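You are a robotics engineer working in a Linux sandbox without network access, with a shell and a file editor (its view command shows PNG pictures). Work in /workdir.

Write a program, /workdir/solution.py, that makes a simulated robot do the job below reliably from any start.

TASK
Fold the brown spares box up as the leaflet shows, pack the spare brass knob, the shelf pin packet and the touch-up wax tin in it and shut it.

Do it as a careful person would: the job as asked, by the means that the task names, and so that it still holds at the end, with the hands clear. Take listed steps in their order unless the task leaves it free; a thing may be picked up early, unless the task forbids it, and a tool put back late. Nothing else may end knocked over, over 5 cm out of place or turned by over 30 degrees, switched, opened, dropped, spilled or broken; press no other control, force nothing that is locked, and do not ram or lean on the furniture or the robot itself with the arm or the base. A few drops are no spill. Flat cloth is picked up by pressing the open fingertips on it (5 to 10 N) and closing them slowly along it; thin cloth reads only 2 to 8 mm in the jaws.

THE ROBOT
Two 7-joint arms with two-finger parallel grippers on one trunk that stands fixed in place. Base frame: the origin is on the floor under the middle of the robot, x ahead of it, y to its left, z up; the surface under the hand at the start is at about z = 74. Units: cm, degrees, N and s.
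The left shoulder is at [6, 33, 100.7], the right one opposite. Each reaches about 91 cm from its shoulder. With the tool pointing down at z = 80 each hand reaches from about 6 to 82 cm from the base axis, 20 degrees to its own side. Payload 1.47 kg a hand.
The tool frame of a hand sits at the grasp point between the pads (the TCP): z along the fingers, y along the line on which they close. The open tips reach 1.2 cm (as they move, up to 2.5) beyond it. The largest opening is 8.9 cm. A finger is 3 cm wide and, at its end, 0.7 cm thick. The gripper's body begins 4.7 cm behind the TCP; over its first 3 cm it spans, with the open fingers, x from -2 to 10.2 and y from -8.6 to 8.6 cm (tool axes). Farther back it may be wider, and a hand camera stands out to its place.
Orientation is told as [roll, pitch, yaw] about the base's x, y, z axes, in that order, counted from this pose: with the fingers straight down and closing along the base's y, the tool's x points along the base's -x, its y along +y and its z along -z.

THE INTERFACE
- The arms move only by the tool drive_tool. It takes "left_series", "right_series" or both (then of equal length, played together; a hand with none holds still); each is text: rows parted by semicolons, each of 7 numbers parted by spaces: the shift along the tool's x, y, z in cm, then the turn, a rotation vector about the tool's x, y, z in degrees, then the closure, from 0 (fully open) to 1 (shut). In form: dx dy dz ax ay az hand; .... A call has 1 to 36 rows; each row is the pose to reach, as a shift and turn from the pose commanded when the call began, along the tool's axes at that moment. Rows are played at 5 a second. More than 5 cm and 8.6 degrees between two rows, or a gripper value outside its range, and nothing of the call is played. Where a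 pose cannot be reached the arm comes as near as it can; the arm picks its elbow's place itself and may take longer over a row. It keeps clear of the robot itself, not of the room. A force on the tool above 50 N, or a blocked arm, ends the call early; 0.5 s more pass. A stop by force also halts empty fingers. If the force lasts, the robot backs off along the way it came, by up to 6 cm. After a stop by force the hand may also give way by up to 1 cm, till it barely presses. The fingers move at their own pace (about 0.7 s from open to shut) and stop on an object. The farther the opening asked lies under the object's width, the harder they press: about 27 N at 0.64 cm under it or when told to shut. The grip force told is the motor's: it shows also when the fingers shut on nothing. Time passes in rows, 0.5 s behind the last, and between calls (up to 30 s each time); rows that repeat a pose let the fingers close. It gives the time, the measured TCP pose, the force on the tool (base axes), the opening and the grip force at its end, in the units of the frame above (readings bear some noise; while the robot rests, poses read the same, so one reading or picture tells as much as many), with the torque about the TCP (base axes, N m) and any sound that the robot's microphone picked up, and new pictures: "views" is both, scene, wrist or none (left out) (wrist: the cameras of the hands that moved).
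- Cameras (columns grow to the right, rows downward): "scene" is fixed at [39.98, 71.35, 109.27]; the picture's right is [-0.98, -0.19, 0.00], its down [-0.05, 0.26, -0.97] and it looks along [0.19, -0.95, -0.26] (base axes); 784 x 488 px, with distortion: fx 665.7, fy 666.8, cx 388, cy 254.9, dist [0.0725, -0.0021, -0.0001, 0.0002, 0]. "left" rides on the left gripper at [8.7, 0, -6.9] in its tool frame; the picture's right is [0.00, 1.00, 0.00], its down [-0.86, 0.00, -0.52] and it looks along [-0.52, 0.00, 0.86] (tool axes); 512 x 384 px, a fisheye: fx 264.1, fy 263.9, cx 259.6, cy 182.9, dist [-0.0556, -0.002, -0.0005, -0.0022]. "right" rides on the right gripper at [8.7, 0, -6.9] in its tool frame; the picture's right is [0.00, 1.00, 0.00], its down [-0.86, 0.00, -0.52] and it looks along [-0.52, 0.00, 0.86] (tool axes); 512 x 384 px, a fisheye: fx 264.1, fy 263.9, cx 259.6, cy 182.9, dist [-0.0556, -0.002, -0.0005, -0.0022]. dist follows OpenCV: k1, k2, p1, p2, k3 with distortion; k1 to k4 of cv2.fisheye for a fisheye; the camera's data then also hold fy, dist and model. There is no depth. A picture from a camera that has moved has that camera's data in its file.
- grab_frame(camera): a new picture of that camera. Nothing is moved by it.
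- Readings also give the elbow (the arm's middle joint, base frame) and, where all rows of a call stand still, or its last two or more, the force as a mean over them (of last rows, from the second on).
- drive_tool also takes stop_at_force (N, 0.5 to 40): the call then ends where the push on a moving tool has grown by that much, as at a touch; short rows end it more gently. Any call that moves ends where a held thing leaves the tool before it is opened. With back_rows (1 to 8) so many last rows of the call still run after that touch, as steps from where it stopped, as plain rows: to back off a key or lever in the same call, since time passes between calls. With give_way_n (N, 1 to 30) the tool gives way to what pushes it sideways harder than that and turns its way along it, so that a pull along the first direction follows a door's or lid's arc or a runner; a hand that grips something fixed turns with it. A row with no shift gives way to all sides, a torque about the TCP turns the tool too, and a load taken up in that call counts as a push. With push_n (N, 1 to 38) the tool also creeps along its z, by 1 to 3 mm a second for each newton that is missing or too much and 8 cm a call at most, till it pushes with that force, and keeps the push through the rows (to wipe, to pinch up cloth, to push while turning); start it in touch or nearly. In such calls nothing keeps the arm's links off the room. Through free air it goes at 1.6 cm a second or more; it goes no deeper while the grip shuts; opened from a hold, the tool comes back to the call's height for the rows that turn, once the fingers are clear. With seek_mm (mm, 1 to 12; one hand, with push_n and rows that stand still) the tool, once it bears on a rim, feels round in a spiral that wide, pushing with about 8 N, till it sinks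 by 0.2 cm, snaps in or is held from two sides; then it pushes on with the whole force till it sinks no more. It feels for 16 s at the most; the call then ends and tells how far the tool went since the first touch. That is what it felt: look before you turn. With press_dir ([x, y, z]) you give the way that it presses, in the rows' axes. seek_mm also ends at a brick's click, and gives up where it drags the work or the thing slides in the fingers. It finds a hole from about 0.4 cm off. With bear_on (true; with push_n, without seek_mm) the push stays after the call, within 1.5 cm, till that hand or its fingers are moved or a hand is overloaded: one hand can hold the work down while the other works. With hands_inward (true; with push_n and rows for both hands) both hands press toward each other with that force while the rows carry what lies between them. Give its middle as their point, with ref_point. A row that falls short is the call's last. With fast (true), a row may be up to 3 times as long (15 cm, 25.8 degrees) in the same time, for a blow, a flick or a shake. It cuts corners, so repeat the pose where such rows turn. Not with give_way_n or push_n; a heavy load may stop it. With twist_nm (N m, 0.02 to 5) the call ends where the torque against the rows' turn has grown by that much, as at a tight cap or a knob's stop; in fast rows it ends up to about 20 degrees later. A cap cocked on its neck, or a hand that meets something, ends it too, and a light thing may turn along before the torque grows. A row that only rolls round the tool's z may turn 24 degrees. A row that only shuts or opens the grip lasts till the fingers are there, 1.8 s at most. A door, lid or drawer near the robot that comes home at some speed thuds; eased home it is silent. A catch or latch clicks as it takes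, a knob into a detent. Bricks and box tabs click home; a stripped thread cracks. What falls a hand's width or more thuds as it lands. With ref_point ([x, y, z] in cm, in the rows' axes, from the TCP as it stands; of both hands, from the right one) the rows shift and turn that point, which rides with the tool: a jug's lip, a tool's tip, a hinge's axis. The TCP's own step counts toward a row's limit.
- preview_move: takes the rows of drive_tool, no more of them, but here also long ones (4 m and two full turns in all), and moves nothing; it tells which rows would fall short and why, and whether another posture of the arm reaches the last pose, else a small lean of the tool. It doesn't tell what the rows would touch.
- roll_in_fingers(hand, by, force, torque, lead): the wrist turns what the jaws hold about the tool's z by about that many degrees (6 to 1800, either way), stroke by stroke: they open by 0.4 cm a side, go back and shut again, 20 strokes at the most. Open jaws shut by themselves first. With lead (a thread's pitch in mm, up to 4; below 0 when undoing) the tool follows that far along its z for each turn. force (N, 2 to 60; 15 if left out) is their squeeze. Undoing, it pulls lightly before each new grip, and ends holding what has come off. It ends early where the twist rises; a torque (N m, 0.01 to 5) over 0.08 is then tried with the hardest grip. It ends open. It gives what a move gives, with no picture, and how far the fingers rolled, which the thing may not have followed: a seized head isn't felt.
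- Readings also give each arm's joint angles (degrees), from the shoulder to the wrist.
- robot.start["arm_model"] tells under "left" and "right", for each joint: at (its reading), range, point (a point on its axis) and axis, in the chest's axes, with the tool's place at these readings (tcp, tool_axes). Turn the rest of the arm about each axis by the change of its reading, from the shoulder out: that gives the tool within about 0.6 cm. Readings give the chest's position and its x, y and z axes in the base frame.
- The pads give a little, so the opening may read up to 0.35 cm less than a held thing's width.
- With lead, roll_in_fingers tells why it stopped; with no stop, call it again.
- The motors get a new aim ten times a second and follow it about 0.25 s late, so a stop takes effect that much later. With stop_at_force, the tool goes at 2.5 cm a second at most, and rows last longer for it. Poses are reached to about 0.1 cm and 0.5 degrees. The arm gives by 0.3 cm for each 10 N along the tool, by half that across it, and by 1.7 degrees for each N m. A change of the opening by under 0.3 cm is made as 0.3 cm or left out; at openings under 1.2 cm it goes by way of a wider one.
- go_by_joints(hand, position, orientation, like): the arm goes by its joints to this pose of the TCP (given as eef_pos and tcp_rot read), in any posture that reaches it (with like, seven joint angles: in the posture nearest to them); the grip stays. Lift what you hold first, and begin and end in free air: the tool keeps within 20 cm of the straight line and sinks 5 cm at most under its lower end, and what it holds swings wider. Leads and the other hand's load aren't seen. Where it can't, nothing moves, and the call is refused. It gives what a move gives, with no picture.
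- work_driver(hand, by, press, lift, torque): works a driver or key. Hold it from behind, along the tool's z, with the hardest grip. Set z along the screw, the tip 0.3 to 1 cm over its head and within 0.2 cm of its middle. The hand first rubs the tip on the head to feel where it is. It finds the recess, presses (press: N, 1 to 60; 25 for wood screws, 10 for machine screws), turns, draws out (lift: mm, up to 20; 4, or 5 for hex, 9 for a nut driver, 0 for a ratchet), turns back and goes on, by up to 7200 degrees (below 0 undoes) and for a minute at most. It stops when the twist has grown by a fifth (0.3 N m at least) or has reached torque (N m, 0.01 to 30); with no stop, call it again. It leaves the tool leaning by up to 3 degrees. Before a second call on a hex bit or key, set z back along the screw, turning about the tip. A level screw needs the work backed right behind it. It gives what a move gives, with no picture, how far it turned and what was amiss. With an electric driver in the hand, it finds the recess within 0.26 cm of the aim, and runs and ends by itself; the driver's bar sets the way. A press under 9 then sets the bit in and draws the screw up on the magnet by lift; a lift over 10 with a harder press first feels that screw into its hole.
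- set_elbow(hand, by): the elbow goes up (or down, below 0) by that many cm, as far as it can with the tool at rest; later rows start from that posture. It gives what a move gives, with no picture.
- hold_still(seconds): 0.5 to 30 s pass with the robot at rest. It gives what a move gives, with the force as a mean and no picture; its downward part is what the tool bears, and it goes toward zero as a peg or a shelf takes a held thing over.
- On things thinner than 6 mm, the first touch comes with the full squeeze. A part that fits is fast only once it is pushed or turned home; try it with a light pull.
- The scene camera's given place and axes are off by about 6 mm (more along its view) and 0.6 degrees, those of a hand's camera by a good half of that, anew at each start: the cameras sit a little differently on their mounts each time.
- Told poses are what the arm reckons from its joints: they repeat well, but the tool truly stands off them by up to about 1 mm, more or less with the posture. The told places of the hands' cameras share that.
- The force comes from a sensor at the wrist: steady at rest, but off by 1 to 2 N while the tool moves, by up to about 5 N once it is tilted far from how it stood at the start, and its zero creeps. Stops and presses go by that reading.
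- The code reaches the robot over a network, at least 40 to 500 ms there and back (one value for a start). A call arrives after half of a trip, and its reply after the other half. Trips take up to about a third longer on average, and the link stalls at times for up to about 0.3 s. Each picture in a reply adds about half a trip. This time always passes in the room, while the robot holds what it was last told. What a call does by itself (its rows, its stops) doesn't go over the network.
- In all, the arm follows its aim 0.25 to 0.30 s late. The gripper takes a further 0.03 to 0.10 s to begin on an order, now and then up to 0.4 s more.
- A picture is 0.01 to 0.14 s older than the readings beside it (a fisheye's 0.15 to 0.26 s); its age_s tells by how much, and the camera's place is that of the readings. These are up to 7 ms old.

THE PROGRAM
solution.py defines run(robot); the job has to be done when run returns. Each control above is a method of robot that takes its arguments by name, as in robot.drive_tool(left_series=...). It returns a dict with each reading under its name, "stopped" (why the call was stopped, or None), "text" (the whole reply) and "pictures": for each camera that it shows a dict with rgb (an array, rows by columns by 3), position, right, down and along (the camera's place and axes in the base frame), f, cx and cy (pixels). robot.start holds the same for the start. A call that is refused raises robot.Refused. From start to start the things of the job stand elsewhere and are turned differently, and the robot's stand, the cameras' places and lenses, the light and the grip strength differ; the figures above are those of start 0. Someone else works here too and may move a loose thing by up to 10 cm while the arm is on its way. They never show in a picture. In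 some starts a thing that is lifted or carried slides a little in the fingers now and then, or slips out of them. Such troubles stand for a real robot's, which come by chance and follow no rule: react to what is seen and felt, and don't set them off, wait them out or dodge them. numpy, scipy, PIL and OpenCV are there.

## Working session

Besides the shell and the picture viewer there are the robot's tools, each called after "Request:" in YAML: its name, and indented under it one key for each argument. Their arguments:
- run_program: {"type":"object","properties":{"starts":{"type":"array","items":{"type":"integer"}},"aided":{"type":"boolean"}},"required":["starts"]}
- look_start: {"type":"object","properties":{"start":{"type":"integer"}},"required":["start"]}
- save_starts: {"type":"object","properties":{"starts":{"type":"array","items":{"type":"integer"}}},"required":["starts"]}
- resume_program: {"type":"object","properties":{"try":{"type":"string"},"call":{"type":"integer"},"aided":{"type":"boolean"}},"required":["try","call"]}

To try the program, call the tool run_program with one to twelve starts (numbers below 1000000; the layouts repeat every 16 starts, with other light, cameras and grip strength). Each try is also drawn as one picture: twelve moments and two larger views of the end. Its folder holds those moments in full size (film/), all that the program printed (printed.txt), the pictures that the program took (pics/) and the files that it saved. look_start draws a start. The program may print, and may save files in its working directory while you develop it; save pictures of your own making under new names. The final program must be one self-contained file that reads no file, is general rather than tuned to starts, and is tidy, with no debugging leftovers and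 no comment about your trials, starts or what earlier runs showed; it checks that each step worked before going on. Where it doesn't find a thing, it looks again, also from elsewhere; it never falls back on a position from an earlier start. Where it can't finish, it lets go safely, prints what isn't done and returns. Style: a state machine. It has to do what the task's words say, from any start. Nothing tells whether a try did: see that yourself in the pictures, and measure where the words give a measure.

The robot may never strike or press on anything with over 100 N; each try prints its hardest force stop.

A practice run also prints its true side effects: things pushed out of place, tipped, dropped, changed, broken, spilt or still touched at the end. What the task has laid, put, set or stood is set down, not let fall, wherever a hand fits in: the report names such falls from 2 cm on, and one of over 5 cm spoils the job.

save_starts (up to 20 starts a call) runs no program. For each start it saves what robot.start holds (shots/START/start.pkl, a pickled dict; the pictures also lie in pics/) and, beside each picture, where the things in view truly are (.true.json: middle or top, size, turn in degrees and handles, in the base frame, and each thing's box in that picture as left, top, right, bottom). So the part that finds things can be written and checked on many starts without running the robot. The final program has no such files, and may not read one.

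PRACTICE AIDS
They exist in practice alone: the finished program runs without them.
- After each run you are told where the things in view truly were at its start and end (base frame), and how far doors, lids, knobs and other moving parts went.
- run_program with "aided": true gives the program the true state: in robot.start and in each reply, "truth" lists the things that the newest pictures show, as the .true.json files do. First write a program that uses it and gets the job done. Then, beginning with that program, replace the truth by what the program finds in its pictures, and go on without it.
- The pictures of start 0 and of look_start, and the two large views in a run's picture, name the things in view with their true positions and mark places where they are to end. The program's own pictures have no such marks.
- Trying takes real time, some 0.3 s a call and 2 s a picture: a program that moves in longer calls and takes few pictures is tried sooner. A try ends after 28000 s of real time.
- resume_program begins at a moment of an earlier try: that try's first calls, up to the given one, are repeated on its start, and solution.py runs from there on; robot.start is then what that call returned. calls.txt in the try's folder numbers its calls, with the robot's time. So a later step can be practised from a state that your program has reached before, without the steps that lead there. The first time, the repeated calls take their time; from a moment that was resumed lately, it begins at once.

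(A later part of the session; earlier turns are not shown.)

Request:
run_program:
  starts: [16,17,18,20,22,23,25,26,27,28,29,30]
  aided: true

```text
start 16: the program ran to its end; ended at 549 s after 312 calls; force stops 0; side effects: none; picture: runs/044_start16/film.png
truly, at the start (base frame, cm): brown spares box middle [60.2, -16.4, 74.1], turned 159.0 degrees; spare brass knob middle [55.8, 15.2, 75.8], turned -113.0 degrees; brown spares box inside top [60.2, -16.6, 74.3], turned 159.0 degrees; shelf pin packet middle [63.0, 12.1, 75.3], turned -107.0 degrees; touch-up wax tin middle [70.2, 9.1, 75.3], turned -113.0 degrees; brown spares box back wall middle [56.8, -25.4, 74.1], turned to -0.0 degrees (shut 90.0, open 0.0); brown spares box right back ear middle [47.0, -21.6, 74.1], turned to 0.0 degrees (shut 90.0, open 0.0); brown spares box lid middle [53.7, -33.9, 74.1], turned to -0.0 degrees (shut 90.0, open 0.0); brown spares box right lid wing middle [44.7, -30.8, 74.1], turned to 0.0 degrees (shut 90.0, open 0.0); brown spares box right side middle [50.3, -12.7, 74.1], turned to -0.0 degrees (shut 90.0, open 0.0); brown spares box left back ear middle [66.7, -29.0, 74.1], turned to 0.0 degrees (shut 90.0, open 0.0); brown spares box left lid wing middle [62.5, -37.5, 74.1], turned to 0.0 degrees (shut 90.0, open 0.0); brown spares box left side middle [70.1, -20.1, 74.1], turned to -0.0 degrees (shut 90.0, open 0.0); brown spares box lid flap middle [50.6, -41.9, 74.1], turned to 0.0 degrees (shut 90.0, open 0.0); brown spares box front wall middle [63.6, -7.5, 74.1], turned to -0.0 degrees (shut 90.0, open 0.0); brown spares box right front ear middle [53.8, -3.6, 74.1], turned to -0.0 degrees (shut 90.0, open 0.0)
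truly, at the end (base frame, cm): brown spares box middle [50.7, -14.2, 74.2], turned 179.0 degrees; spare brass knob middle [55.8, 15.2, 75.8], turned -113.0 degrees; brown spares box inside top [50.6, -14.3, 74.3], turned 179.0 degrees; shelf pin packet middle [63.0, 12.1, 75.3], turned -107.0 degrees; touch-up wax tin middle [70.2, 9.1, 75.3], turned -113.0 degrees; brown spares box wall top middle [50.8, -4.1, 78.3], turned to 42.8 degrees (shut 90.0, open 0.0); brown spares box lid flap middle [50.4, -41.4, 74.2], turned to 0.4 degrees (shut 90.0, open 0.0); brown spares box inner wall middle [50.7, -6.4, 79.3], turned to 67.4 degrees (shut 90.0, open 0.0); brown spares box lid middle [50.5, -32.8, 74.2], turned to -0.0 degrees (shut 90.0, open 0.0); brown spares box front wall middle [50.7, -5.5, 76.1], turned to 52.7 degrees (shut 90.0, open 0.0); brown spares box left lid wing middle [60.0, -33.2, 74.2], turned to 0.0 degrees (shut 90.0, open 0.0); brown spares box right front ear middle [45.1, -7.0, 77.0], turned to 84.6 degrees (shut 90.0, open 0.0); brown spares box left front ear middle [56.4, -7.2, 77.0], turned to 85.6 degrees (shut 90.0, open 0.0); brown spares box right lid wing middle [41.0, -33.0, 74.2], turned to 0.0 degrees (shut 90.0, open 0.0); spares dish middle [63.0, 12.1, 74.7], turned -113.0 degrees; brown spares box back wall middle [50.6, -23.7, 74.2], turned to 0.0 degrees (shut 90.0, open 0.0)
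truly, parts that move: brown spares box back wall turns from 90 (shut) to 0 (open) degrees: -0 at the start, -0.5 to 2 on the way, 0 at the end; brown spares box right back ear turns from 90 (shut) to 0 (open) degrees: 0 at the start, -12.6 to 155.9 on the way, 86.2 at the end; brown spares box lid turns from 90 (shut) to 0 (open) degrees: -0 at the start, -0.1 to 0.4 on the way, -0 at the end; brown spares box right lid wing turns from 90 (shut) to 0 (open) degrees: 0 at the start, 0 to 0 on the way, 0 at the end; brown spares box right side turns from 90 (shut) to 0 (open) degrees: -0 at the start, -1.6 to 142.5 on the way, 81.1 at the end; brown spares box left back ear turns from 90 (shut) to 0 (open) degrees: 0 at the start, -11.9 to 151.1 on the way, 82.9 at the end; brown spares box left lid wing turns from 90 (shut) to 0 (open) degrees: 0 at the start, 0 to 0 on the way, 0 at the end; brown spares box left side turns from 90 (shut) to 0 (open) degrees: -0 at the start, -0 to 142.1 on the way, 81.2 at the end
FAILED lock_front the tabs did not click home call 193
FAILED lock_front the tabs did not click home call 226
FAILED seat_tabs the box was not found in the pictures call 241
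FAILED seat_tabs the box was not found in the pictures call 256
FAILED seat_tabs the box was not found in the pictures call 271
FAILED seat_tabs the box was not found in the pictures call 286
FAILED seat_tabs the box was not found in the pictures call 301
Gave up at the step "seat_tabs": the box was not found in the pictures. Not done: fold the box, pack the spare brass knob, pack the shelf pin packet, pack the touch-up wax tin, shut the lid.

start 17: the program ran to its end; ended at 77 s after 67 calls; force stops 0; side effects: none; picture: runs/044_start17/film.png
truly, at the start (base frame, cm): brown spares box middle [45.5, -24.7, 74.1], turned -162.0 degrees; spare brass knob middle [49.7, 21.9, 75.8], turned -147.0 degrees; brown spares box inside top [45.6, -24.8, 74.3], turned -162.0 degrees; shelf pin packet middle [54.0, 15.3, 75.3], turned -141.0 degrees; touch-up wax tin middle [58.2, 8.8, 75.3], turned -147.0 degrees; brown spares box front wall middle [42.6, -15.5, 74.1], turned to -0.0 degrees (shut 90.0, open 0.0); brown spares box wall top middle [41.8, -12.9, 74.1], turned to -0.0 degrees (shut 90.0, open 0.0); brown spares box inner wall middle [41.0, -10.4, 74.1], turned to 0.0 degrees (shut 90.0, open 0.0); brown spares box left front ear middle [52.6, -12.2, 74.1], turned to -0.0 degrees (shut 90.0, open 0.0); brown spares box right front ear middle [32.5, -18.6, 74.1], turned to -0.0 degrees (shut 90.0, open 0.0); brown spares box left side middle [55.6, -21.4, 74.1], turned to -0.0 degrees (shut 90.0, open 0.0); brown spares box right side middle [35.5, -27.9, 74.1], turned to -0.0 degrees (shut 90.0, open 0.0); brown spares box back wall middle [48.5, -33.8, 74.1], turned to -0.0 degrees (shut 90.0, open 0.0); brown spares box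 left back ear middle [58.5, -30.5, 74.1], turned to 0.0 degrees (shut 90.0, open 0.0); brown spares box right back ear middle [38.4, -37.0, 74.1], turned to 0.0 degrees (shut 90.0, open 0.0); spares dish middle [54.0, 15.3, 74.7], turned -147.0 degrees
truly, at the end (base frame, cm): brown spares box middle [45.5, -24.7, 74.1], turned -162.0 degrees; spare brass knob middle [49.7, 21.9, 75.8], turned -147.0 degrees; brown spares box inside top [45.6, -24.8, 74.3], turned -162.0 degrees; shelf pin packet middle [54.0, 15.3, 75.3], turned -141.0 degrees; touch-up wax tin middle [58.2, 8.8, 75.3], turned -147.0 degrees; brown spares box lid flap middle [53.9, -50.6, 74.1], turned to 0.0 degrees (shut 90.0, open 0.0); brown spares box inner wall middle [41.0, -10.4, 74.1], turned to 0.0 degrees (shut 90.0, open 0.0); brown spares box lid middle [51.2, -42.4, 74.1], turned to 0.0 degrees (shut 90.0, open 0.0); brown spares box wall top middle [41.8, -12.9, 74.1], turned to -0.0 degrees (shut 90.0, open 0.0); brown spares box left lid wing middle [60.4, -39.8, 74.1], turned to 0.0 degrees (shut 90.0, open 0.0); brown spares box front wall middle [42.6, -15.5, 74.1], turned to -0.0 degrees (shut 90.0, open 0.0); brown spares box right lid wing middle [42.3, -45.6, 74.1], turned to 0.0 degrees (shut 90.0, open 0.0); brown spares box back wall middle [48.5, -33.8, 74.1], turned to -0.0 degrees (shut 90.0, open 0.0); brown spares box left front ear middle [52.6, -12.2, 74.1], turned to -0.0 degrees (shut 90.0, open 0.0); brown spares box right front ear middle [32.5, -18.6, 74.1], turned to -0.0 degrees (shut 90.0, open 0.0); brown spares box left back ear middle [58.5, -30.5, 74.1], turned to 0.0 degrees (shut 90.0, open 0.0)
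truly, parts that move: brown spares box front wall turns from 90 (shut) to 0 (open) degrees: -0 at the start, -0 to -0 on the way, -0 at the end; brown spares box wall top turns from 90 (shut) to 0 (open) degrees: -0 at the start, -0 to -0 on the way, -0 at the end; brown spares box inner wall turns from 90 (shut) to 0 (open) degrees: 0 at the start, 0 to 0 on the way, 0 at the end; brown spares box left front ear turns from 90 (shut) to 0 (open) degrees: -0 at the start, -0 to -0 on the way, -0 at the end; brown spares box right front ear turns from 90 (shut) to 0 (open) degrees: -0 at the start, -0 to -0 on the way, -0 at the end; brown spares box left side turns from 90 (shut) to 0 (open) degrees: -0 at the start, -0 to -0 on the way, -0 at the end; brown spares box right side turns from 90 (shut) to 0 (open) degrees: -0 at the start, -0 to -0 on the way, -0 at the end; brown spares box back wall turns from 90 (shut) to 0 (open) degrees: -0 at the start, -0 to -0 on the way, -0 at the end
FAILED slide_blank the box was not found in the pictures call 9
FAILED slide_blank the box was not found in the pictures call 21
FAILED slide_blank the box was not found in the pictures call 33
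FAILED slide_blank the box was not found in the pictures call 45
FAILED slide_blank the box was not found in the pictures call 57
Gave up at the step "slide_blank": the box was not found in the pictures. Not done: fold the box, pack the spare brass knob, pack the shelf pin packet, pack the touch-up wax tin, shut the lid.

start 18: the program ran to its end; ended at 358 s after 190 calls; force stops 0; side effects: none; picture: runs/044_start18/film.png
truly, at the start (base frame, cm): brown spares box middle [63.5, -9.5, 74.1], turned 149.0 degrees; spare brass knob middle [59.1, 26.1, 75.8], turned -73.0 degrees; brown spares box inside top [63.4, -9.6, 74.3], turned 149.0 degrees; shelf pin packet middle [66.5, 28.4, 75.3], turned -67.0 degrees; touch-up wax tin middle [74.0, 30.7, 75.3], turned -73.0 degrees; brown spares box right back ear middle [49.6, -12.3, 74.1], turned to 0.0 degrees (shut 90.0, open 0.0); brown spares box right lid wing middle [45.6, -20.9, 74.1], turned to 0.0 degrees (shut 90.0, open 0.0); brown spares box right side middle [54.4, -4.1, 74.1], turned to -0.0 degrees (shut 90.0, open 0.0); brown spares box back wall middle [58.6, -17.7, 74.1], turned to -0.0 degrees (shut 90.0, open 0.0); brown spares box lid middle [54.0, -25.5, 74.1], turned to 0.0 degrees (shut 90.0, open 0.0); brown spares box right front ear middle [59.4, 4.3, 74.1], turned to -0.0 degrees (shut 90.0, open 0.0); brown spares box lid flap middle [49.6, -32.9, 74.1], turned to 0.0 degrees (shut 90.0, open 0.0); brown spares box front wall middle [68.4, -1.2, 74.1], turned to -0.0 degrees (shut 90.0, open 0.0); brown spares box left back ear middle [67.7, -23.1, 74.1], turned to 0.0 degrees (shut 90.0, open 0.0); brown spares box left lid wing middle [62.0, -30.6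, 74.1], turned to 0.0 degrees (shut 90.0, open 0.0); brown spares box wall top middle [69.8, 1.1, 74.1], turned to -0.0 degrees (shut 90.0, open 0.0)
truly, at the end (base frame, cm): brown spares box middle [50.8, -6.1, 74.2], turned -176.0 degrees; spare brass knob middle [59.1, 26.1, 75.8], turned -73.0 degrees; brown spares box inside top [50.8, -6.2, 74.3], turned -176.0 degrees; shelf pin packet middle [66.5, 28.4, 75.3], turned -67.0 degrees; touch-up wax tin middle [74.0, 30.7, 75.3], turned -73.0 degrees; brown spares box lid flap middle [52.9, -33.2, 74.2], turned to -0.0 degrees (shut 90.0, open 0.0); brown spares box inner wall middle [49.6, 8.9, 74.2], turned to -0.0 degrees (shut 90.0, open 0.0); brown spares box lid middle [52.2, -24.7, 74.2], turned to 0.0 degrees (shut 90.0, open 0.0); brown spares box wall top middle [49.9, 6.2, 74.2], turned to -0.0 degrees (shut 90.0, open 0.0); brown spares box left lid wing middle [61.8, -24.2, 74.2], turned to 0.0 degrees (shut 90.0, open 0.0); brown spares box front wall middle [50.1, 3.5, 74.2], turned to 0.0 degrees (shut 90.0, open 0.0); brown spares box right lid wing middle [42.8, -25.7, 74.2], turned to 0.0 degrees (shut 90.0, open 0.0); brown spares box left front ear middle [60.5, 4.4, 74.9], turned to -0.0 degrees (shut 90.0, open 0.0); brown spares box right front ear middle [39.7, 2.8, 75.0], turned to 1.1 degrees (shut 90.0, open 0.0); brown spares box back wall middle [51.5, -15.6, 74.2], turned to -0.0 degrees (shut 90.0, open 0.0); brown spares box left back ear middle [61.9, -14.8, 74.9], turned to -0.0 degrees (shut 90.0, open 0.0)
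truly, parts that move: brown spares box right back ear turns from 90 (shut) to 0 (open) degrees: 0 at the start, 0 to 0 on the way, 0 at the end; brown spares box right lid wing turns from 90 (shut) to 0 (open) degrees: 0 at the start, 0 to 0 on the way, 0 at the end; brown spares box right side turns from 90 (shut) to 0 (open) degrees: -0 at the start, -0.4 to 44.3 on the way, 20.6 at the end; brown spares box back wall turns from 90 (shut) to 0 (open) degrees: -0 at the start, -0.1 to -0 on the way, -0 at the end; brown spares box lid turns from 90 (shut) to 0 (open) degrees: 0 at the start, 0 to 0.3 on the way, 0 at the end; brown spares box right front ear turns from 90 (shut) to 0 (open) degrees: -0 at the start, -0 to 1.2 on the way, 1.1 at the end; brown spares box lid flap turns from 90 (shut) to 0 (open) degrees: 0 at the start, 0 to 0 on the way, -0 at the end; brown spares box front wall turns from 90 (shut) to 0 (open) degrees: -0 at the start, -0 to -0 on the way, 0 at the end
FAILED fold_sides the near side stands at 45 degrees call 76
FAILED fold_sides the near side stands at 45 degrees call 102
FAILED fold_sides the near side stands at 47 degrees call 128
FAILED fold_sides the near side stands at 47 degrees call 154
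FAILED fold_sides the near side stands at 45 degrees call 180
Gave up at the step "fold_sides": the near side stands at 45 degrees. Not done: fold the box, pack the spare brass knob, pack the shelf pin packet, pack the touch-up wax tin, shut the lid.

start 20: the program ran to its end; ended at 744 s after 349 calls; force stops 0; side effects: none; picture: runs/044_start20/film.png
truly, at the start (base frame, cm): brown spares box middle [59.5, -12.4, 74.1], turned -144.0 degrees; spare brass knob middle [64.6, 25.1, 75.8], turned 132.0 degrees; brown spares box inside top [59.6, -12.5, 74.3], turned -144.0 degrees; shelf pin packet middle [58.8, 19.9, 75.3], turned 138.0 degrees; touch-up wax tin middle [53.0, 14.7, 75.3], turned 132.0 degrees; brown spares box right front ear middle [45.3, -10.6, 74.1], turned to -0.0 degrees (shut 90.0, open 0.0); brown spares box right side middle [50.9, -18.5, 74.1], turned to -0.0 degrees (shut 90.0, open 0.0); brown spares box front wall middle [53.9, -4.6, 74.1], turned to -0.0 degrees (shut 90.0, open 0.0); brown spares box wall top middle [52.3, -2.4, 74.1], turned to -0.0 degrees (shut 90.0, open 0.0); brown spares box inner wall middle [50.7, -0.2, 74.1], turned to 0.0 degrees (shut 90.0, open 0.0); spares dish middle [58.8, 19.9, 74.7], turned 132.0 degrees; brown spares box right back ear middle [56.5, -26.2, 74.1], turned to 0.0 degrees (shut 90.0, open 0.0); brown spares box back wall middle [65.1, -20.1, 74.1], turned to -0.0 degrees (shut 90.0, open 0.0); brown spares box left front ear middle [62.4, 1.7, 74.1], turned to -0.0 degrees (shut 90.0, open 0.0); brown spares box left side middle [68.1, -6.2, 74.1], turned to -0.0 degrees (shut 90.0, open 0.0); brown spares box right lid wing middle [62.8, -33.3,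 74.1], turned to 0.0 degrees (shut 90.0, open 0.0)
truly, at the end (base frame, cm): brown spares box middle [51.1, -13.5, 74.1], turned -178.0 degrees; brown spares box lid flap middle [50.9, -5.7, 79.1], turned to 17.1 degrees (shut 90.0, open 0.0); brown spares box wall top middle [50.9, -6.6, 79.0], turned to 85.8 degrees (shut 90.0, open 0.0); brown spares box front wall middle [50.9, -6.3, 76.6], turned to 89.4 degrees (shut 90.0, open 0.0); brown spares box right front ear middle [45.7, -6.8, 76.6], turned to 89.6 degrees (shut 90.0, open 0.0); spares dish middle [58.8, 19.9, 74.7], turned 132.0 degrees; brown spares box lid middle [51.1, -14.2, 79.3], turned to 90.2 degrees (shut 90.0, open 0.0); brown spares box left lid wing middle [58.9, -13.6, 77.5], turned to 87.8 degrees (shut 90.0, open 0.0); brown spares box right lid wing middle [43.3, -14.0, 77.5], turned to 87.6 degrees (shut 90.0, open 0.0); brown spares box left side middle [59.3, -13.2, 76.6], turned to 89.9 degrees (shut 90.0, open 0.0); brown spares box right side middle [42.9, -13.7, 76.6], turned to 89.3 degrees (shut 90.0, open 0.0); brown spares box back wall middle [51.3, -20.7, 76.6], turned to 87.1 degrees (shut 90.0, open 0.0); spares box leaflet middle [89.9, -10.3, 87.3], turned -81.0 degrees
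truly, parts that move: brown spares box right front ear turns from 90 (shut) to 0 (open) degrees: -0 at the start, -5.6 to 145.1 on the way, 89.6 at the end; brown spares box right side turns from 90 (shut) to 0 (open) degrees: -0 at the start, -0 to 138.9 on the way, 89.3 at the end; brown spares box front wall turns from 90 (shut) to 0 (open) degrees: -0 at the start, -0 to 94.7 on the way, 89.4 at the end; brown spares box wall top turns from 90 (shut) to 0 (open) degrees: -0 at the start, -0 to 97.2 on the way, 85.8 at the end; brown spares box inner wall turns from 90 (shut) to 0 (open) degrees: 0 at the start, 0 to 102.6 on the way, 93.8 at the end; brown spares box right back ear turns from 90 (shut) to 0 (open) degrees: 0 at the start, -5.8 to 151.6 on the way, 90 at the end; brown spares box back wall turns from 90 (shut) to 0 (open) degrees: -0 at the start, -0.4 to 90.5 on the way, 87.1 at the end; brown spares box left front ear turns from 90 (shut) to 0 (open) degrees: -0 at the start, -10.3 to 146.6 on the way, 89.6 at the end
The box is folded, packed and shut.

start 22: the program ran to its end; ended at 615 s after 350 calls; force stops 0; side effects: none; picture: runs/044_start22/film.png
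truly, at the start (base frame, cm): brown spares box middle [64.9, -4.3, 74.1], turned -178.0 degrees; spare brass knob middle [58.0, 19.7, 75.8], turned -7.0 degrees; brown spares box inside top [65.0, -4.5, 74.3], turned -178.0 degrees; shelf pin packet middle [58.9, 27.4, 75.3], turned -1.0 degrees; touch-up wax tin middle [59.9, 35.2, 75.3], turned -7.0 degrees; brown spares box right side middle [54.4, -4.6, 74.1], turned to -0.0 degrees (shut 90.0, open 0.0); brown spares box right back ear middle [54.7, -14.1, 74.1], turned to 0.0 degrees (shut 90.0, open 0.0); brown spares box right front ear middle [54.1, 5.1, 74.1], turned to -0.0 degrees (shut 90.0, open 0.0); brown spares box right lid wing middle [56.0, -23.5, 74.1], turned to 0.0 degrees (shut 90.0, open 0.0); brown spares box back wall middle [65.2, -13.9, 74.1], turned to -0.0 degrees (shut 90.0, open 0.0); brown spares box front wall middle [64.7, 5.3, 74.1], turned to -0.0 degrees (shut 90.0, open 0.0); brown spares box lid middle [65.5, -22.9, 74.1], turned to 0.0 degrees (shut 90.0, open 0.0); brown spares box wall top middle [64.6, 8.0, 74.1], turned to -0.0 degrees (shut 90.0, open 0.0); brown spares box inner wall middle [64.5, 10.7, 74.1], turned to 0.0 degrees (shut 90.0, open 0.0); spares dish middle [58.9, 27.4, 74.7], turned -7.0 degrees; brown spares box left side middle [75.5, -4.0, 74.1], turned to -0.0 degrees (shut 90.0, open 0.0)
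truly, at the end (base frame, cm): brown spares box middle [51.6, -6.7, 74.1], turned -176.0 degrees; brown spares box inside top [51.6, -6.9, 74.3], turned -176.0 degrees; brown spares box wall top middle [51.2, 0.1, 79.0], turned to 86.7 degrees (shut 90.0, open 0.0); brown spares box front wall middle [51.1, 0.5, 76.6], turned to 89.5 degrees (shut 90.0, open 0.0); brown spares box inner wall middle [51.2, -0.2, 76.6], turned to 93.8 degrees (shut 90.0, open 0.0); brown spares box lid flap middle [51.2, -0.6, 77.0], turned to 87.1 degrees (shut 90.0, open 0.0); spares dish middle [59.0, 27.4, 74.7], turned -7.0 degrees; brown spares box lid middle [51.7, -7.3, 78.9], turned to 91.4 degrees (shut 90.0, open 0.0); brown spares box right lid wing middle [43.9, -7.5, 77.1], turned to 87.8 degrees (shut 90.0, open 0.0); brown spares box left side middle [59.8, -6.1, 76.6], turned to 90.0 degrees (shut 90.0, open 0.0); brown spares box right side middle [43.5, -7.3, 76.6], turned to 90.0 degrees (shut 90.0, open 0.0); brown spares box back wall middle [52.1, -13.9, 76.6], turned to 88.6 degrees (shut 90.0, open 0.0); spares box leaflet middle [88.2, -2.4, 87.3], turned -92.0 degrees
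truly, parts that move: brown spares box right side turns from 90 (shut) to 0 (open) degrees: -0 at the start, -2.5 to 142.1 on the way, 90 at the end; brown spares box right back ear turns from 90 (shut) to 0 (open) degrees: 0 at the start, -12.4 to 150.4 on the way, 90 at the end; brown spares box right front ear turns from 90 (shut) to 0 (open) degrees: -0 at the start, -12.1 to 143.3 on the way, 89.6 at the end; brown spares box right lid wing turns from 90 (shut) to 0 (open) degrees: 0 at the start, 0 to 105.4 on the way, 87.8 at the end; brown spares box back wall turns from 90 (shut) to 0 (open) degrees: -0 at the start, -0.6 to 90.5 on the way, 88.6 at the end; brown spares box front wall turns from 90 (shut) to 0 (open) degrees: -0 at the start, -0 to 93.4 on the way, 89.5 at the end; brown spares box lid turns from 90 (shut) to 0 (open) degrees: 0 at the start, -0.2 to 91.4 on the way, 91.4 at the end; brown spares box wall top turns from 90 (shut) to 0 (open) degrees: -0 at the start, -0 to 98.6 on the way, 86.7 at the end
The box is folded, packed and shut.

start 23: the program ran to its end; ended at 721 s after 390 calls; force stops 0; side effects: none; picture: runs/044_start23/film.png
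truly, at the start (base frame, cm): brown spares box middle [64.2, -5.4, 74.1], turned -163.0 degrees; spare brass knob middle [76.0, 29.0, 75.8], turned 126.0 degrees; brown spares box inside top [64.3, -5.5, 74.3], turned -163.0 degrees; shelf pin packet middle [69.7, 24.4, 75.3], turned 132.0 degrees; touch-up wax tin middle [63.4, 19.8, 75.3], turned 126.0 degrees; brown spares box right side middle [54.1, -8.5, 74.1], turned to -0.0 degrees (shut 90.0, open 0.0); brown spares box right back ear middle [57.0, -17.6, 74.1], turned to 0.0 degrees (shut 90.0, open 0.0); brown spares box right front ear middle [51.2, 0.8, 74.1], turned to -0.0 degrees (shut 90.0, open 0.0); brown spares box right lid wing middle [60.8, -26.3, 74.1], turned to 0.0 degrees (shut 90.0, open 0.0); brown spares box back wall middle [67.1, -14.5, 74.1], turned to -0.0 degrees (shut 90.0, open 0.0); brown spares box front wall middle [61.4, 3.8, 74.1], turned to -0.0 degrees (shut 90.0, open 0.0); brown spares box wall top middle [60.5, 6.4, 74.1], turned to -0.0 degrees (shut 90.0, open 0.0); brown spares box lid middle [69.7, -23.1, 74.1], turned to 0.0 degrees (shut 90.0, open 0.0); brown spares box inner wall middle [59.7, 9.0, 74.1], turned to 0.0 degrees (shut 90.0, open 0.0); brown spares box left side middle [74.3, -2.2, 74.1], turned to -0.0 degrees (shut 90.0, open 0.0); brown spares box lid flap middle [72.3, -31.3, 74.1], turned to 0.0 degrees (shut 90.0, open 0.0)
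truly, at the end (base frame, cm): brown spares box middle [51.0, -6.0, 74.1], turned -176.0 degrees; brown spares box inside top [51.0, -6.1, 74.3], turned -176.0 degrees; brown spares box wall top middle [50.5, 0.9, 79.0], turned to 87.3 degrees (shut 90.0, open 0.0); brown spares box front wall middle [50.4, 1.2, 76.6], turned to 89.5 degrees (shut 90.0, open 0.0); brown spares box inner wall middle [50.5, 0.5, 76.6], turned to 93.2 degrees (shut 90.0, open 0.0); brown spares box lid flap middle [50.5, 0.1, 77.0], turned to 87.2 degrees (shut 90.0, open 0.0); brown spares box lid middle [51.0, -6.6, 78.9], turned to 91.3 degrees (shut 90.0, open 0.0); brown spares box right lid wing middle [43.3, -6.9, 77.1], turned to 87.8 degrees (shut 90.0, open 0.0); brown spares box left lid wing middle [58.7, -5.7, 77.1], turned to 87.8 degrees (shut 90.0, open 0.0); brown spares box right side middle [42.8, -6.6, 76.6], turned to 89.9 degrees (shut 90.0, open 0.0); brown spares box left side middle [59.1, -5.3, 76.6], turned to 90.0 degrees (shut 90.0, open 0.0); spares dish middle [69.7, 24.5, 74.7], turned 126.0 degrees; brown spares box back wall middle [51.5, -13.2, 76.6], turned to 88.8 degrees (shut 90.0, open 0.0)
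truly, parts that move: brown spares box right side turns from 90 (shut) to 0 (open) degrees: -0 at the start, -2.6 to 142 on the way, 89.9 at the end; brown spares box right back ear turns from 90 (shut) to 0 (open) degrees: 0 at the start, -11.9 to 150.4 on the way, 89.5 at the end; brown spares box right front ear turns from 90 (shut) to 0 (open) degrees: -0 at the start, -11.6 to 146.3 on the way, 89.6 at the end; brown spares box right lid wing turns from 90 (shut) to 0 (open) degrees: 0 at the start, 0 to 105 on the way, 87.8 at the end; brown spares box back wall turns from 90 (shut) to 0 (open) degrees: -0 at the start, -0.6 to 90.5 on the way, 88.8 at the end; brown spares box front wall turns from 90 (shut) to 0 (open) degrees: -0 at the start, -0.1 to 93.4 on the way, 89.5 at the end; brown spares box wall top turns from 90 (shut) to 0 (open) degrees: -0 at the start, -0 to 97.8 on the way, 87.3 at the end; brown spares box lid turns from 90 (shut) to 0 (open) degrees: 0 at the start, -0.2 to 91.3 on the way, 91.3 at the end
FAILED fold_sides the near side stands at 16 degrees call 74
The box is folded, packed and shut.

start 25: the program ran to its end; ended at 708 s after 378 calls; force stops 0; side effects: none; picture: runs/044_start25/film.png
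truly, at the start (base frame, cm): brown spares box middle [64.3, -5.3, 74.1], turned -174.0 degrees; spare brass knob middle [72.8, 30.0, 75.8], turned -114.0 degrees; brown spares box inside top [64.3, -5.4, 74.3], turned -174.0 degrees; shelf pin packet middle [80.0, 26.9, 75.3], turned -108.0 degrees; touch-up wax tin middle [87.1, 23.7, 75.3], turned -114.0 degrees; brown spares box right side middle [53.8, -6.4, 74.1], turned to -0.0 degrees (shut 90.0, open 0.0); brown spares box right back ear middle [54.8, -15.9, 74.1], turned to 0.0 degrees (shut 90.0, open 0.0); brown spares box right front ear middle [52.8, 3.3, 74.1], turned to -0.0 degrees (shut 90.0, open 0.0); brown spares box right lid wing middle [56.8, -25.1, 74.1], turned to 0.0 degrees (shut 90.0, open 0.0); brown spares box back wall middle [65.3, -14.8, 74.1], turned to -0.0 degrees (shut 90.0, open 0.0); brown spares box front wall middle [63.3, 4.3, 74.1], turned to -0.0 degrees (shut 90.0, open 0.0); brown spares box lid middle [66.3, -23.8, 74.1], turned to 0.0 degrees (shut 90.0, open 0.0); brown spares box wall top middle [63.0, 7.0, 74.1], turned to -0.0 degrees (shut 90.0, open 0.0); brown spares box inner wall middle [62.7, 9.7, 74.1], turned to 0.0 degrees (shut 90.0, open 0.0); brown spares box left side middle [74.8, -4.2, 74.1], turned to -0.0 degrees (shut 90.0, open 0.0); brown spares box lid flap middle [67.2, -32.3, 74.1], turned to 0.0 degrees (shut 90.0, open 0.0)
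truly, at the end (base frame, cm): brown spares box middle [56.5, -4.2, 74.1], turned 179.0 degrees; brown spares box inside top [56.5, -4.4, 74.3], turned 179.0 degrees; brown spares box wall top middle [56.6, 2.6, 79.0], turned to 86.3 degrees (shut 90.0, open 0.0); brown spares box front wall middle [56.6, 3.0, 76.6], turned to 89.5 degrees (shut 90.0, open 0.0); brown spares box inner wall middle [56.6, 2.3, 76.6], turned to 94.2 degrees (shut 90.0, open 0.0); brown spares box lid flap middle [56.6, 1.9, 77.0], turned to 87.3 degrees (shut 90.0, open 0.0); brown spares box lid middle [56.5, -4.8, 79.0], turned to 91.3 degrees (shut 90.0, open 0.0); brown spares box right lid wing middle [48.7, -4.4, 77.1], turned to 87.8 degrees (shut 90.0, open 0.0); brown spares box left side middle [64.6, -4.3, 76.6], turned to 90.0 degrees (shut 90.0, open 0.0); brown spares box right side middle [48.3, -4.1, 76.6], turned to 90.0 degrees (shut 90.0, open 0.0); spares dish middle [80.0, 26.9, 74.7], turned -114.0 degrees; brown spares box back wall middle [56.4, -11.4, 76.6], turned to 88.7 degrees (shut 90.0, open 0.0)
truly, parts that move: brown spares box right side turns from 90 (shut) to 0 (open) degrees: -0 at the start, -2.1 to 142.7 on the way, 90 at the end; brown spares box right back ear turns from 90 (shut) to 0 (open) degrees: 0 at the start, -13.5 to 153 on the way, 90 at the end; brown spares box right front ear turns from 90 (shut) to 0 (open) degrees: -0 at the start, -13.2 to 146.3 on the way, 89.6 at the end; brown spares box right lid wing turns from 90 (shut) to 0 (open) degrees: 0 at the start, 0 to 104.2 on the way, 87.8 at the end; brown spares box back wall turns from 90 (shut) to 0 (open) degrees: -0 at the start, -0.4 to 90.5 on the way, 88.7 at the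 end; brown spares box front wall turns from 90 (shut) to 0 (open) degrees: -0 at the start, -0 to 92.7 on the way, 89.5 at the end; brown spares box lid turns from 90 (shut) to 0 (open) degrees: 0 at the start, -0.2 to 91.3 on the way, 91.3 at the end; brown spares box wall top turns from 90 (shut) to 0 (open) degrees: -0 at the start, -0 to 98.1 on the way, 86.3 at the end
The box is folded, packed and shut.

start 26: the program ran to its end; ended at 627 s after 350 calls; force stops 0; side effects: none; picture: runs/044_start26/film.png
truly, at the start (base frame, cm): brown spares box middle [48.2, -5.3, 74.1], turned 150.0 degrees; spare brass knob middle [44.4, 35.4, 75.8], turned 177.0 degrees; brown spares box inside top [48.2, -5.4, 74.3], turned 150.0 degrees; shelf pin packet middle [44.0, 27.6, 75.3], turned -177.0 degrees; touch-up wax tin middle [43.6, 19.8, 75.3], turned 177.0 degrees; brown spares box right side middle [39.1, 0.0, 74.1], turned to -0.0 degrees (shut 90.0, open 0.0); spares dish middle [44.0, 27.6, 74.7], turned 177.0 degrees; brown spares box front wall middle [53.0, 3.0, 74.1], turned to -0.0 degrees (shut 90.0, open 0.0); brown spares box back wall middle [43.4, -13.6, 74.1], turned to -0.0 degrees (shut 90.0, open 0.0); brown spares box right front ear middle [44.0, 8.4, 74.1], turned to -0.0 degrees (shut 90.0, open 0.0); brown spares box wall top middle [54.4, 5.4, 74.1], turned to -0.0 degrees (shut 90.0, open 0.0); brown spares box right back ear middle [34.3, -8.2, 74.1], turned to 0.0 degrees (shut 90.0, open 0.0); brown spares box left side middle [57.4, -10.6, 74.1], turned to -0.0 degrees (shut 90.0, open 0.0); brown spares box inner wall middle [55.8, 7.7, 74.1], turned to -0.0 degrees (shut 90.0, open 0.0); brown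 spares box left front ear middle [62.3, -2.1, 74.1], turned to -0.0 degrees (shut 90.0, open 0.0); brown spares box left back ear middle [52.6, -18.8, 74.1], turned to 0.0 degrees (shut 90.0, open 0.0)
truly, at the end (base frame, cm): brown spares box middle [50.4, -7.0, 74.1], turned -178.0 degrees; brown spares box inside top [50.4, -7.2, 74.3], turned -178.0 degrees; brown spares box wall top middle [50.2, -0.1, 79.0], turned to 86.7 degrees (shut 90.0, open 0.0); brown spares box front wall middle [50.2, 0.2, 76.6], turned to 89.5 degrees (shut 90.0, open 0.0); brown spares box inner wall middle [50.3, -0.5, 76.6], turned to 93.8 degrees (shut 90.0, open 0.0); brown spares box lid flap middle [50.3, -0.9, 77.0], turned to 87.2 degrees (shut 90.0, open 0.0); spares dish middle [44.0, 27.6, 74.7], turned 177.0 degrees; brown spares box lid middle [50.4, -7.6, 78.9], turned to 91.3 degrees (shut 90.0, open 0.0); brown spares box right lid wing middle [42.7, -7.5, 77.1], turned to 87.8 degrees (shut 90.0, open 0.0); brown spares box left lid wing middle [58.2, -7.1, 77.1], turned to 87.8 degrees (shut 90.0, open 0.0); brown spares box right side middle [42.3, -7.2, 76.6], turned to 89.9 degrees (shut 90.0, open 0.0); brown spares box left side middle [58.6, -6.8, 76.6], turned to 90.0 degrees (shut 90.0, open 0.0); brown spares box back wall middle [50.6, -14.2, 76.6], turned to 88.7 degrees (shut 90.0, open 0.0); spares box leaflet middle [85.2, -15.4, 87.3], turned -81.0 degrees
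truly, parts that move: brown spares box right side turns from 90 (shut) to 0 (open) degrees: -0 at the start, -0 to 139.2 on the way, 89.9 at the end; brown spares box front wall turns from 90 (shut) to 0 (open) degrees: -0 at the start, -0 to 94.2 on the way, 89.5 at the end; brown spares box back wall turns from 90 (shut) to 0 (open) degrees: -0 at the start, -0.4 to 90.5 on the way, 88.7 at the end; brown spares box right front ear turns from 90 (shut) to 0 (open) degrees: -0 at the start, -6.1 to 149 on the way, 89.6 at the end; brown spares box wall top turns from 90 (shut) to 0 (open) degrees: -0 at the start, -0 to 98.3 on the way, 86.7 at the end; brown spares box right back ear turns from 90 (shut) to 0 (open) degrees: 0 at the start, -6.3 to 152.5 on the way, 90 at the end; brown spares box left side turns from 90 (shut) to 0 (open) degrees: -0 at the start, -0 to 141.5 on the way, 90 at the end; brown spares box inner wall turns from 90 (shut) to 0 (open) degrees: -0 at the start, -0 to 103.9 on the way, 93.8 at the end
The box is folded, packed and shut.

start 27: the program ran to its end; ended at 703 s after 376 calls; force stops 0; side effects: none; picture: runs/044_start27/film.png
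truly, at the start (base frame, cm): brown spares box middle [52.0, -18.9, 74.1], turned -154.0 degrees; spare brass knob middle [62.2, 8.7, 75.8], turned 1.0 degrees; brown spares box inside top [52.1, -19.1, 74.3], turned -154.0 degrees; shelf pin packet middle [62.0, 16.5, 75.3], turned 7.0 degrees; touch-up wax tin middle [61.9, 24.3, 75.3], turned 1.0 degrees; brown spares box right side middle [42.5, -23.6, 74.1], turned to 0.0 degrees (shut 90.0, open 0.0); brown spares box right front ear middle [38.2, -14.8, 74.1], turned to -0.0 degrees (shut 90.0, open 0.0); brown spares box front wall middle [47.8, -10.3, 74.1], turned to -0.0 degrees (shut 90.0, open 0.0); brown spares box right back ear middle [46.7, -32.1, 74.1], turned to 0.0 degrees (shut 90.0, open 0.0); brown spares box wall top middle [46.6, -7.9, 74.1], turned to -0.0 degrees (shut 90.0, open 0.0); brown spares box inner wall middle [45.4, -5.5, 74.1], turned to 0.0 degrees (shut 90.0, open 0.0); brown spares box back wall middle [56.2, -27.5, 74.1], turned to -0.0 degrees (shut 90.0, open 0.0); brown spares box left side middle [61.5, -14.3, 74.1], turned to -0.0 degrees (shut 90.0, open 0.0); brown spares box left front ear middle [57.2, -5.5, 74.1], turned to -0.0 degrees (shut 90.0, open 0.0); brown spares box right lid wing middle [51.8, -40.1, 74.1], turned to 0.0 degrees (shut 90.0, open 0.0); spares dish middle [62.0, 16.5, 74.7], turned 1.0 degrees
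truly, at the end (base frame, cm): brown spares box middle [51.0, -14.8, 74.1], turned 176.0 degrees; brown spares box inside top [51.0, -14.9, 74.3], turned 176.0 degrees; brown spares box wall top middle [51.5, -7.9, 79.0], turned to 86.5 degrees (shut 90.0, open 0.0); brown spares box front wall middle [51.5, -7.6, 76.6], turned to 89.5 degrees (shut 90.0, open 0.0); brown spares box inner wall middle [51.5, -8.3, 76.6], turned to 93.7 degrees (shut 90.0, open 0.0); brown spares box lid flap middle [51.4, -8.6, 77.0], turned to 88.9 degrees (shut 90.0, open 0.0); spares dish middle [62.0, 16.5, 74.7], turned 1.0 degrees; brown spares box lid middle [51.0, -15.3, 78.9], turned to 90.2 degrees (shut 90.0, open 0.0); brown spares box left lid wing middle [58.8, -15.5, 77.1], turned to 87.8 degrees (shut 90.0, open 0.0); brown spares box right lid wing middle [43.3, -14.5, 77.1], turned to 87.8 degrees (shut 90.0, open 0.0); brown spares box left side middle [59.2, -15.3, 76.6], turned to 89.9 degrees (shut 90.0, open 0.0); brown spares box right side middle [42.9, -14.2, 76.6], turned to 89.9 degrees (shut 90.0, open 0.0); brown spares box back wall middle [50.6, -21.9, 76.6], turned to 89.8 degrees (shut 90.0, open 0.0); spares box leaflet middle [87.1, -27.5, 87.3], turned -95.0 degrees
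truly, parts that move: brown spares box right side turns from 90 (shut) to 0 (open) degrees: 0 at the start, -0.2 to 142.8 on the way, 89.9 at the end; brown spares box right front ear turns from 90 (shut) to 0 (open) degrees: -0 at the start, -13.3 to 146.4 on the way, 89.6 at the end; brown spares box front wall turns from 90 (shut) to 0 (open) degrees: -0 at the start, -0 to 93.3 on the way, 89.5 at the end; brown spares box right back ear turns from 90 (shut) to 0 (open) degrees: 0 at the start, -13.6 to 153.3 on the way, 89.7 at the end; brown spares box wall top turns from 90 (shut) to 0 (open) degrees: -0 at the start, -0 to 98.2 on the way, 86.5 at the end; brown spares box inner wall turns from 90 (shut) to 0 (open) degrees: 0 at the start, 0 to 103.4 on the way, 93.7 at the end; brown spares box back wall turns from 90 (shut) to 0 (open) degrees: -0 at the start, -0.4 to 90.5 on the way, 89.8 at the end; brown spares box left side turns from 90 (shut) to 0 (open) degrees: -0 at the start, -0 to 141.5 on the way, 89.9 at the end
FAILED fold_sides the near side stands at 14 degrees call 74
The box is folded, packed and shut.

start 28: the program ran to its end; ended at 774 s after 378 calls; force stops 0; side effects: none; picture: runs/044_start28/film.png
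truly, at the start (base frame, cm): brown spares box middle [49.3, -12.8, 74.1], turned 156.0 degrees; spare brass knob middle [46.4, 11.5, 75.8], turned -58.0 degrees; brown spares box inside top [49.3, -13.0, 74.3], turned 156.0 degrees; shelf pin packet middle [53.1, 15.6, 75.3], turned -52.0 degrees; touch-up wax tin middle [59.7, 19.7, 75.3], turned -58.0 degrees; spares dish middle [53.1, 15.6, 74.7], turned -58.0 degrees; brown spares box right side middle [39.7, -8.5, 74.1], turned to -0.0 degrees (shut 90.0, open 0.0); brown spares box back wall middle [45.5, -21.6, 74.1], turned to -0.0 degrees (shut 90.0, open 0.0); brown spares box right back ear middle [35.9, -17.3, 74.1], turned to 0.0 degrees (shut 90.0, open 0.0); brown spares box front wall middle [53.2, -4.1, 74.1], turned to -0.0 degrees (shut 90.0, open 0.0); brown spares box right front ear middle [43.6, 0.4, 74.1], turned to -0.0 degrees (shut 90.0, open 0.0); brown spares box wall top middle [54.3, -1.6, 74.1], turned to -0.0 degrees (shut 90.0, open 0.0); brown spares box left side middle [59.0, -17.1, 74.1], turned to -0.0 degrees (shut 90.0, open 0.0); brown spares box left back ear middle [55.1, -25.8, 74.1], turned to 0.0 degrees (shut 90.0, open 0.0); brown spares box lid middle [41.8, -29.9, 74.1], turned to 0.0 degrees (shut 90.0, open 0.0); brown spares box right lid wing middle [33.0, -26.3, 74.1], turned to 0.0 degrees (shut 90.0, open 0.0)
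truly, at the end (base frame, cm): brown spares box middle [52.9, -17.0, 74.1], turned 174.0 degrees; brown spares box inside top [52.9, -17.2, 74.3], turned 174.0 degrees; brown spares box wall top middle [53.7, -10.2, 79.0], turned to 87.9 degrees (shut 90.0, open 0.0); brown spares box front wall middle [53.8, -9.9, 76.6], turned to 89.4 degrees (shut 90.0, open 0.0); brown spares box inner wall middle [53.7, -10.6, 76.6], turned to 92.3 degrees (shut 90.0, open 0.0); brown spares box lid flap middle [53.6, -11.0, 77.0], turned to 87.3 degrees (shut 90.0, open 0.0); spares dish middle [53.1, 15.6, 74.7], turned -58.0 degrees; brown spares box lid middle [52.9, -17.6, 78.9], turned to 91.5 degrees (shut 90.0, open 0.0); brown spares box right lid wing middle [45.2, -16.5, 77.1], turned to 87.8 degrees (shut 90.0, open 0.0); brown spares box left lid wing middle [60.6, -18.2, 77.1], turned to 87.8 degrees (shut 90.0, open 0.0); brown spares box right side middle [44.8, -16.1, 76.6], turned to 90.0 degrees (shut 90.0, open 0.0); brown spares box left side middle [61.0, -18.0, 76.6], turned to 90.0 degrees (shut 90.0, open 0.0); spares box leaflet middle [82.4, -3.1, 87.3], turned -95.0 degrees; brown spares box back wall middle [52.1, -24.2, 76.6], turned to 88.6 degrees (shut 90.0, open 0.0); brown spares box right back ear middle [46.8, -23.2, 76.5], turned to 89.5 degrees (shut 90.0, open 0.0)
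truly, parts that move: brown spares box right side turns from 90 (shut) to 0 (open) degrees: -0 at the start, -0 to 138 on the way, 90 at the end; brown spares box back wall turns from 90 (shut) to 0 (open) degrees: -0 at the start, -0.7 to 90.5 on the way, 88.6 at the end; brown spares box right back ear turns from 90 (shut) to 0 (open) degrees: 0 at the start, -4.4 to 153.1 on the way, 89.5 at the end; brown spares box front wall turns from 90 (shut) to 0 (open) degrees: -0 at the start, -0.1 to 95.4 on the way, 89.4 at the end; brown spares box right front ear turns from 90 (shut) to 0 (open) degrees: -0 at the start, -4.2 to 146.2 on the way, 89.6 at the end; brown spares box wall top turns from 90 (shut) to 0 (open) degrees: -0 at the start, -0 to 98.7 on the way, 87.9 at the end; brown spares box left side turns from 90 (shut) to 0 (open) degrees: -0 at the start, -0 to 140.9 on the way, 90 at the end; brown spares box left back ear turns from 90 (shut) to 0 (open) degrees: 0 at the start, -9.3 to 154.1 on the way, 90.3 at the end
FAILED fold_sides the near side stands at 19 degrees call 74
The box is folded, packed and shut.

start 29: the program ran to its end; ended at 331 s after 189 calls; force stops 0; side effects: none; picture: runs/044_start29/film.png
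truly, at the start (base frame, cm): brown spares box middle [54.3, -2.6, 74.1], turned 160.0 degrees; spare brass knob middle [38.4, 24.5, 75.8], turned -95.0 degrees; brown spares box inside top [54.2, -2.7, 74.3], turned 160.0 degrees; shelf pin packet middle [46.2, 23.8, 75.3], turned -89.0 degrees; touch-up wax tin middle [54.0, 23.1, 75.3], turned -95.0 degrees; brown spares box left side middle [64.2, -6.2, 74.1], turned to -0.0 degrees (shut 90.0, open 0.0); brown spares box front wall middle [57.6, 6.4, 74.1], turned to -0.0 degrees (shut 90.0, open 0.0); brown spares box back wall middle [51.0, -11.5, 74.1], turned to -0.0 degrees (shut 90.0, open 0.0); spares box leaflet middle [79.0, -4.0, 87.3], turned -99.0 degrees; brown spares box wall top middle [58.5, 9.0, 74.1], turned to -0.0 degrees (shut 90.0, open 0.0); brown spares box left front ear middle [67.5, 3.0, 74.1], turned to -0.0 degrees (shut 90.0, open 0.0); brown spares box left back ear middle [60.9, -15.1, 74.1], turned to 0.0 degrees (shut 90.0, open 0.0); brown spares box right side middle [44.3, 1.1, 74.1], turned to -0.0 degrees (shut 90.0, open 0.0); brown spares box inner wall middle [59.4, 11.5, 74.1], turned to 0.0 degrees (shut 90.0, open 0.0); brown spares box right front ear middle [47.7, 10.2, 74.1], turned to -0.0 degrees (shut 90.0, open 0.0); brown spares box right back ear middle [41.1, -7.9, 74.1], turned to 0.0 degrees (shut 90.0, open 0.0)
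truly, at the end (base frame, cm): brown spares box middle [47.8, -6.0, 74.2], turned -174.0 degrees; spare brass knob middle [38.4, 24.5, 75.8], turned -95.0 degrees; brown spares box inside top [47.8, -6.2, 74.3], turned -174.0 degrees; shelf pin packet middle [46.2, 23.8, 75.3], turned -89.0 degrees; touch-up wax tin middle [54.0, 23.1, 75.3], turned -95.0 degrees; brown spares box lid flap middle [50.7, -33.1, 74.2], turned to -0.0 degrees (shut 90.0, open 0.0); brown spares box inner wall middle [46.2, 8.9, 74.2], turned to -0.0 degrees (shut 90.0, open 0.0); brown spares box lid middle [49.8, -24.5, 74.2], turned to 0.0 degrees (shut 90.0, open 0.0); brown spares box wall top middle [46.5, 6.2, 74.2], turned to -0.0 degrees (shut 90.0, open 0.0); spares dish middle [46.2, 23.8, 74.7], turned -95.0 degrees; brown spares box right lid wing middle [40.4, -25.8, 74.2], turned to 0.0 degrees (shut 90.0, open 0.0); brown spares box front wall middle [46.8, 3.5, 74.2], turned to 0.2 degrees (shut 90.0, open 0.0); brown spares box left lid wing middle [59.3, -23.8, 74.2], turned to 0.0 degrees (shut 90.0, open 0.0); brown spares box left front ear middle [57.2, 4.8, 74.9], turned to -0.0 degrees (shut 90.0, open 0.0); brown spares box right front ear middle [36.4, 2.6, 74.9], turned to -0.0 degrees (shut 90.0, open 0.0); brown spares box back wall middle [48.8, -15.5, 74.2], turned to -0.0 degrees (shut 90.0, open 0.0)
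truly, parts that move: brown spares box left side turns from 90 (shut) to 0 (open) degrees: -0 at the start, -0 to 37.9 on the way, 17.3 at the end; brown spares box front wall turns from 90 (shut) to 0 (open) degrees: -0 at the start, -0 to 0.3 on the way, 0.2 at the end; brown spares box back wall turns from 90 (shut) to 0 (open) degrees: -0 at the start, -0 to 0.1 on the way, -0 at the end; brown spares box wall top turns from 90 (shut) to 0 (open) degrees: -0 at the start, -0 to -0 on the way, -0 at the end; brown spares box left front ear turns from 90 (shut) to 0 (open) degrees: -0 at the start, -0 to -0 on the way, -0 at the end; brown spares box left back ear turns from 90 (shut) to 0 (open) degrees: 0 at the start, 0 to 0 on the way, 0 at the end; brown spares box right side turns from 90 (shut) to 0 (open) degrees: -0 at the start, -0 to 42.7 on the way, 17.5 at the end; brown spares box inner wall turns from 90 (shut) to 0 (open) degrees: 0 at the start, 0 to 0 on the way, -0 at the end
FAILED fold_sides the near side stands at 45 degrees call 75
FAILED fold_sides the near side stands at 44 degrees call 101
FAILED fold_sides the near side stands at 42 degrees call 127
FAILED fold_sides the near side stands at 43 degrees call 153
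FAILED fold_sides the near side stands at 46 degrees call 179
Gave up at the step "fold_sides": the near side stands at 46 degrees. Not done: fold the box, pack the spare brass knob, pack the shelf pin packet, pack the touch-up wax tin, shut the lid.

start 30: the program ran to its end; ended at 682 s after 379 calls; force stops 0; side effects: none; picture: runs/044_start30/film.png
truly, at the start (base frame, cm): brown spares box middle [62.2, -2.1, 74.1], turned 132.0 degrees; spare brass knob middle [55.7, 39.3, 75.8], turned -165.0 degrees; brown spares box inside top [62.1, -2.2, 74.3], turned 132.0 degrees; shelf pin packet middle [57.7, 31.8, 75.3], turned -159.0 degrees; touch-up wax tin middle [59.8, 24.3, 75.3], turned -165.0 degrees; brown spares box right back ear middle [48.1, -0.7, 74.1], turned to 0.0 degrees (shut 90.0, open 0.0); brown spares box right lid wing middle [41.8, -7.8, 74.1], turned to 0.0 degrees (shut 90.0, open 0.0); brown spares box back wall middle [55.1, -8.5, 74.1], turned to -0.0 degrees (shut 90.0, open 0.0); brown spares box lid middle [48.5, -14.6, 74.1], turned to -0.0 degrees (shut 90.0, open 0.0); brown spares box right side middle [55.1, 5.7, 74.1], turned to 0.0 degrees (shut 90.0, open 0.0); brown spares box lid flap middle [42.1, -20.4, 74.1], turned to 0.0 degrees (shut 90.0, open 0.0); brown spares box left lid wing middle [54.7, -21.9, 74.1], turned to 0.0 degrees (shut 90.0, open 0.0); brown spares box left back ear middle [62.3, -16.3, 74.1], turned to 0.0 degrees (shut 90.0, open 0.0); brown spares box right front ear middle [62.3, 12.3, 74.1], turned to -0.0 degrees (shut 90.0, open 0.0); spares dish middle [57.7, 31.8, 74.7], turned -165.0 degrees; brown spares box left side middle [69.3, -9.9, 74.1], turned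 to -0.0 degrees (shut 90.0, open 0.0)
truly, at the end (base frame, cm): brown spares box middle [50.3, -5.2, 74.1], turned -175.0 degrees; brown spares box inside top [50.3, -5.4, 74.3], turned -175.0 degrees; brown spares box wall top middle [49.7, 1.6, 79.0], turned to 87.1 degrees (shut 90.0, open 0.0); brown spares box front wall middle [49.7, 1.9, 76.6], turned to 89.5 degrees (shut 90.0, open 0.0); brown spares box inner wall middle [49.7, 1.3, 76.6], turned to 93.4 degrees (shut 90.0, open 0.0); brown spares box lid flap middle [49.8, 0.9, 77.0], turned to 87.2 degrees (shut 90.0, open 0.0); brown spares box lid middle [50.3, -5.8, 78.9], turned to 91.3 degrees (shut 90.0, open 0.0); spares dish middle [57.8, 31.8, 74.7], turned -165.0 degrees; brown spares box left lid wing middle [58.1, -4.9, 77.1], turned to 87.8 degrees (shut 90.0, open 0.0); brown spares box right lid wing middle [42.6, -6.2, 77.1], turned to 87.8 degrees (shut 90.0, open 0.0); brown spares box left side middle [58.4, -4.6, 76.6], turned to 90.0 degrees (shut 90.0, open 0.0); brown spares box right side middle [42.2, -5.9, 76.6], turned to 90.0 degrees (shut 90.0, open 0.0); brown spares box back wall middle [50.9, -12.4, 76.6], turned to 88.7 degrees (shut 90.0, open 0.0)
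truly, parts that move: brown spares box right back ear turns from 90 (shut) to 0 (open) degrees: 0 at the start, -13.3 to 153 on the way, 89.8 at the end; brown spares box right lid wing turns from 90 (shut) to 0 (open) degrees: 0 at the start, 0 to 105.2 on the way, 87.8 at the end; brown spares box back wall turns from 90 (shut) to 0 (open) degrees: -0 at the start, -0.5 to 90.5 on the way, 88.7 at the end; brown spares box lid turns from 90 (shut) to 0 (open) degrees: -0 at the start, -0.9 to 91.3 on the way, 91.3 at the end; brown spares box right side turns from 90 (shut) to 0 (open) degrees: 0 at the start, -3.3 to 142.7 on the way, 90 at the end; brown spares box lid flap turns from 90 (shut) to 0 (open) degrees: 0 at the start, 0 to 98.2 on the way, 87.2 at the end; brown spares box left lid wing turns from 90 (shut) to 0 (open) degrees: 0 at the start, 0 to 104.9 on the way, 87.8 at the end; brown spares box left back ear turns from 90 (shut) to 0 (open) degrees: 0 at the start, -13.3 to 153.1 on the way, 89.8 at the end
FAILED fold_sides the near side stands at 31 degrees call 78
The box is folded, packed and shut.
```

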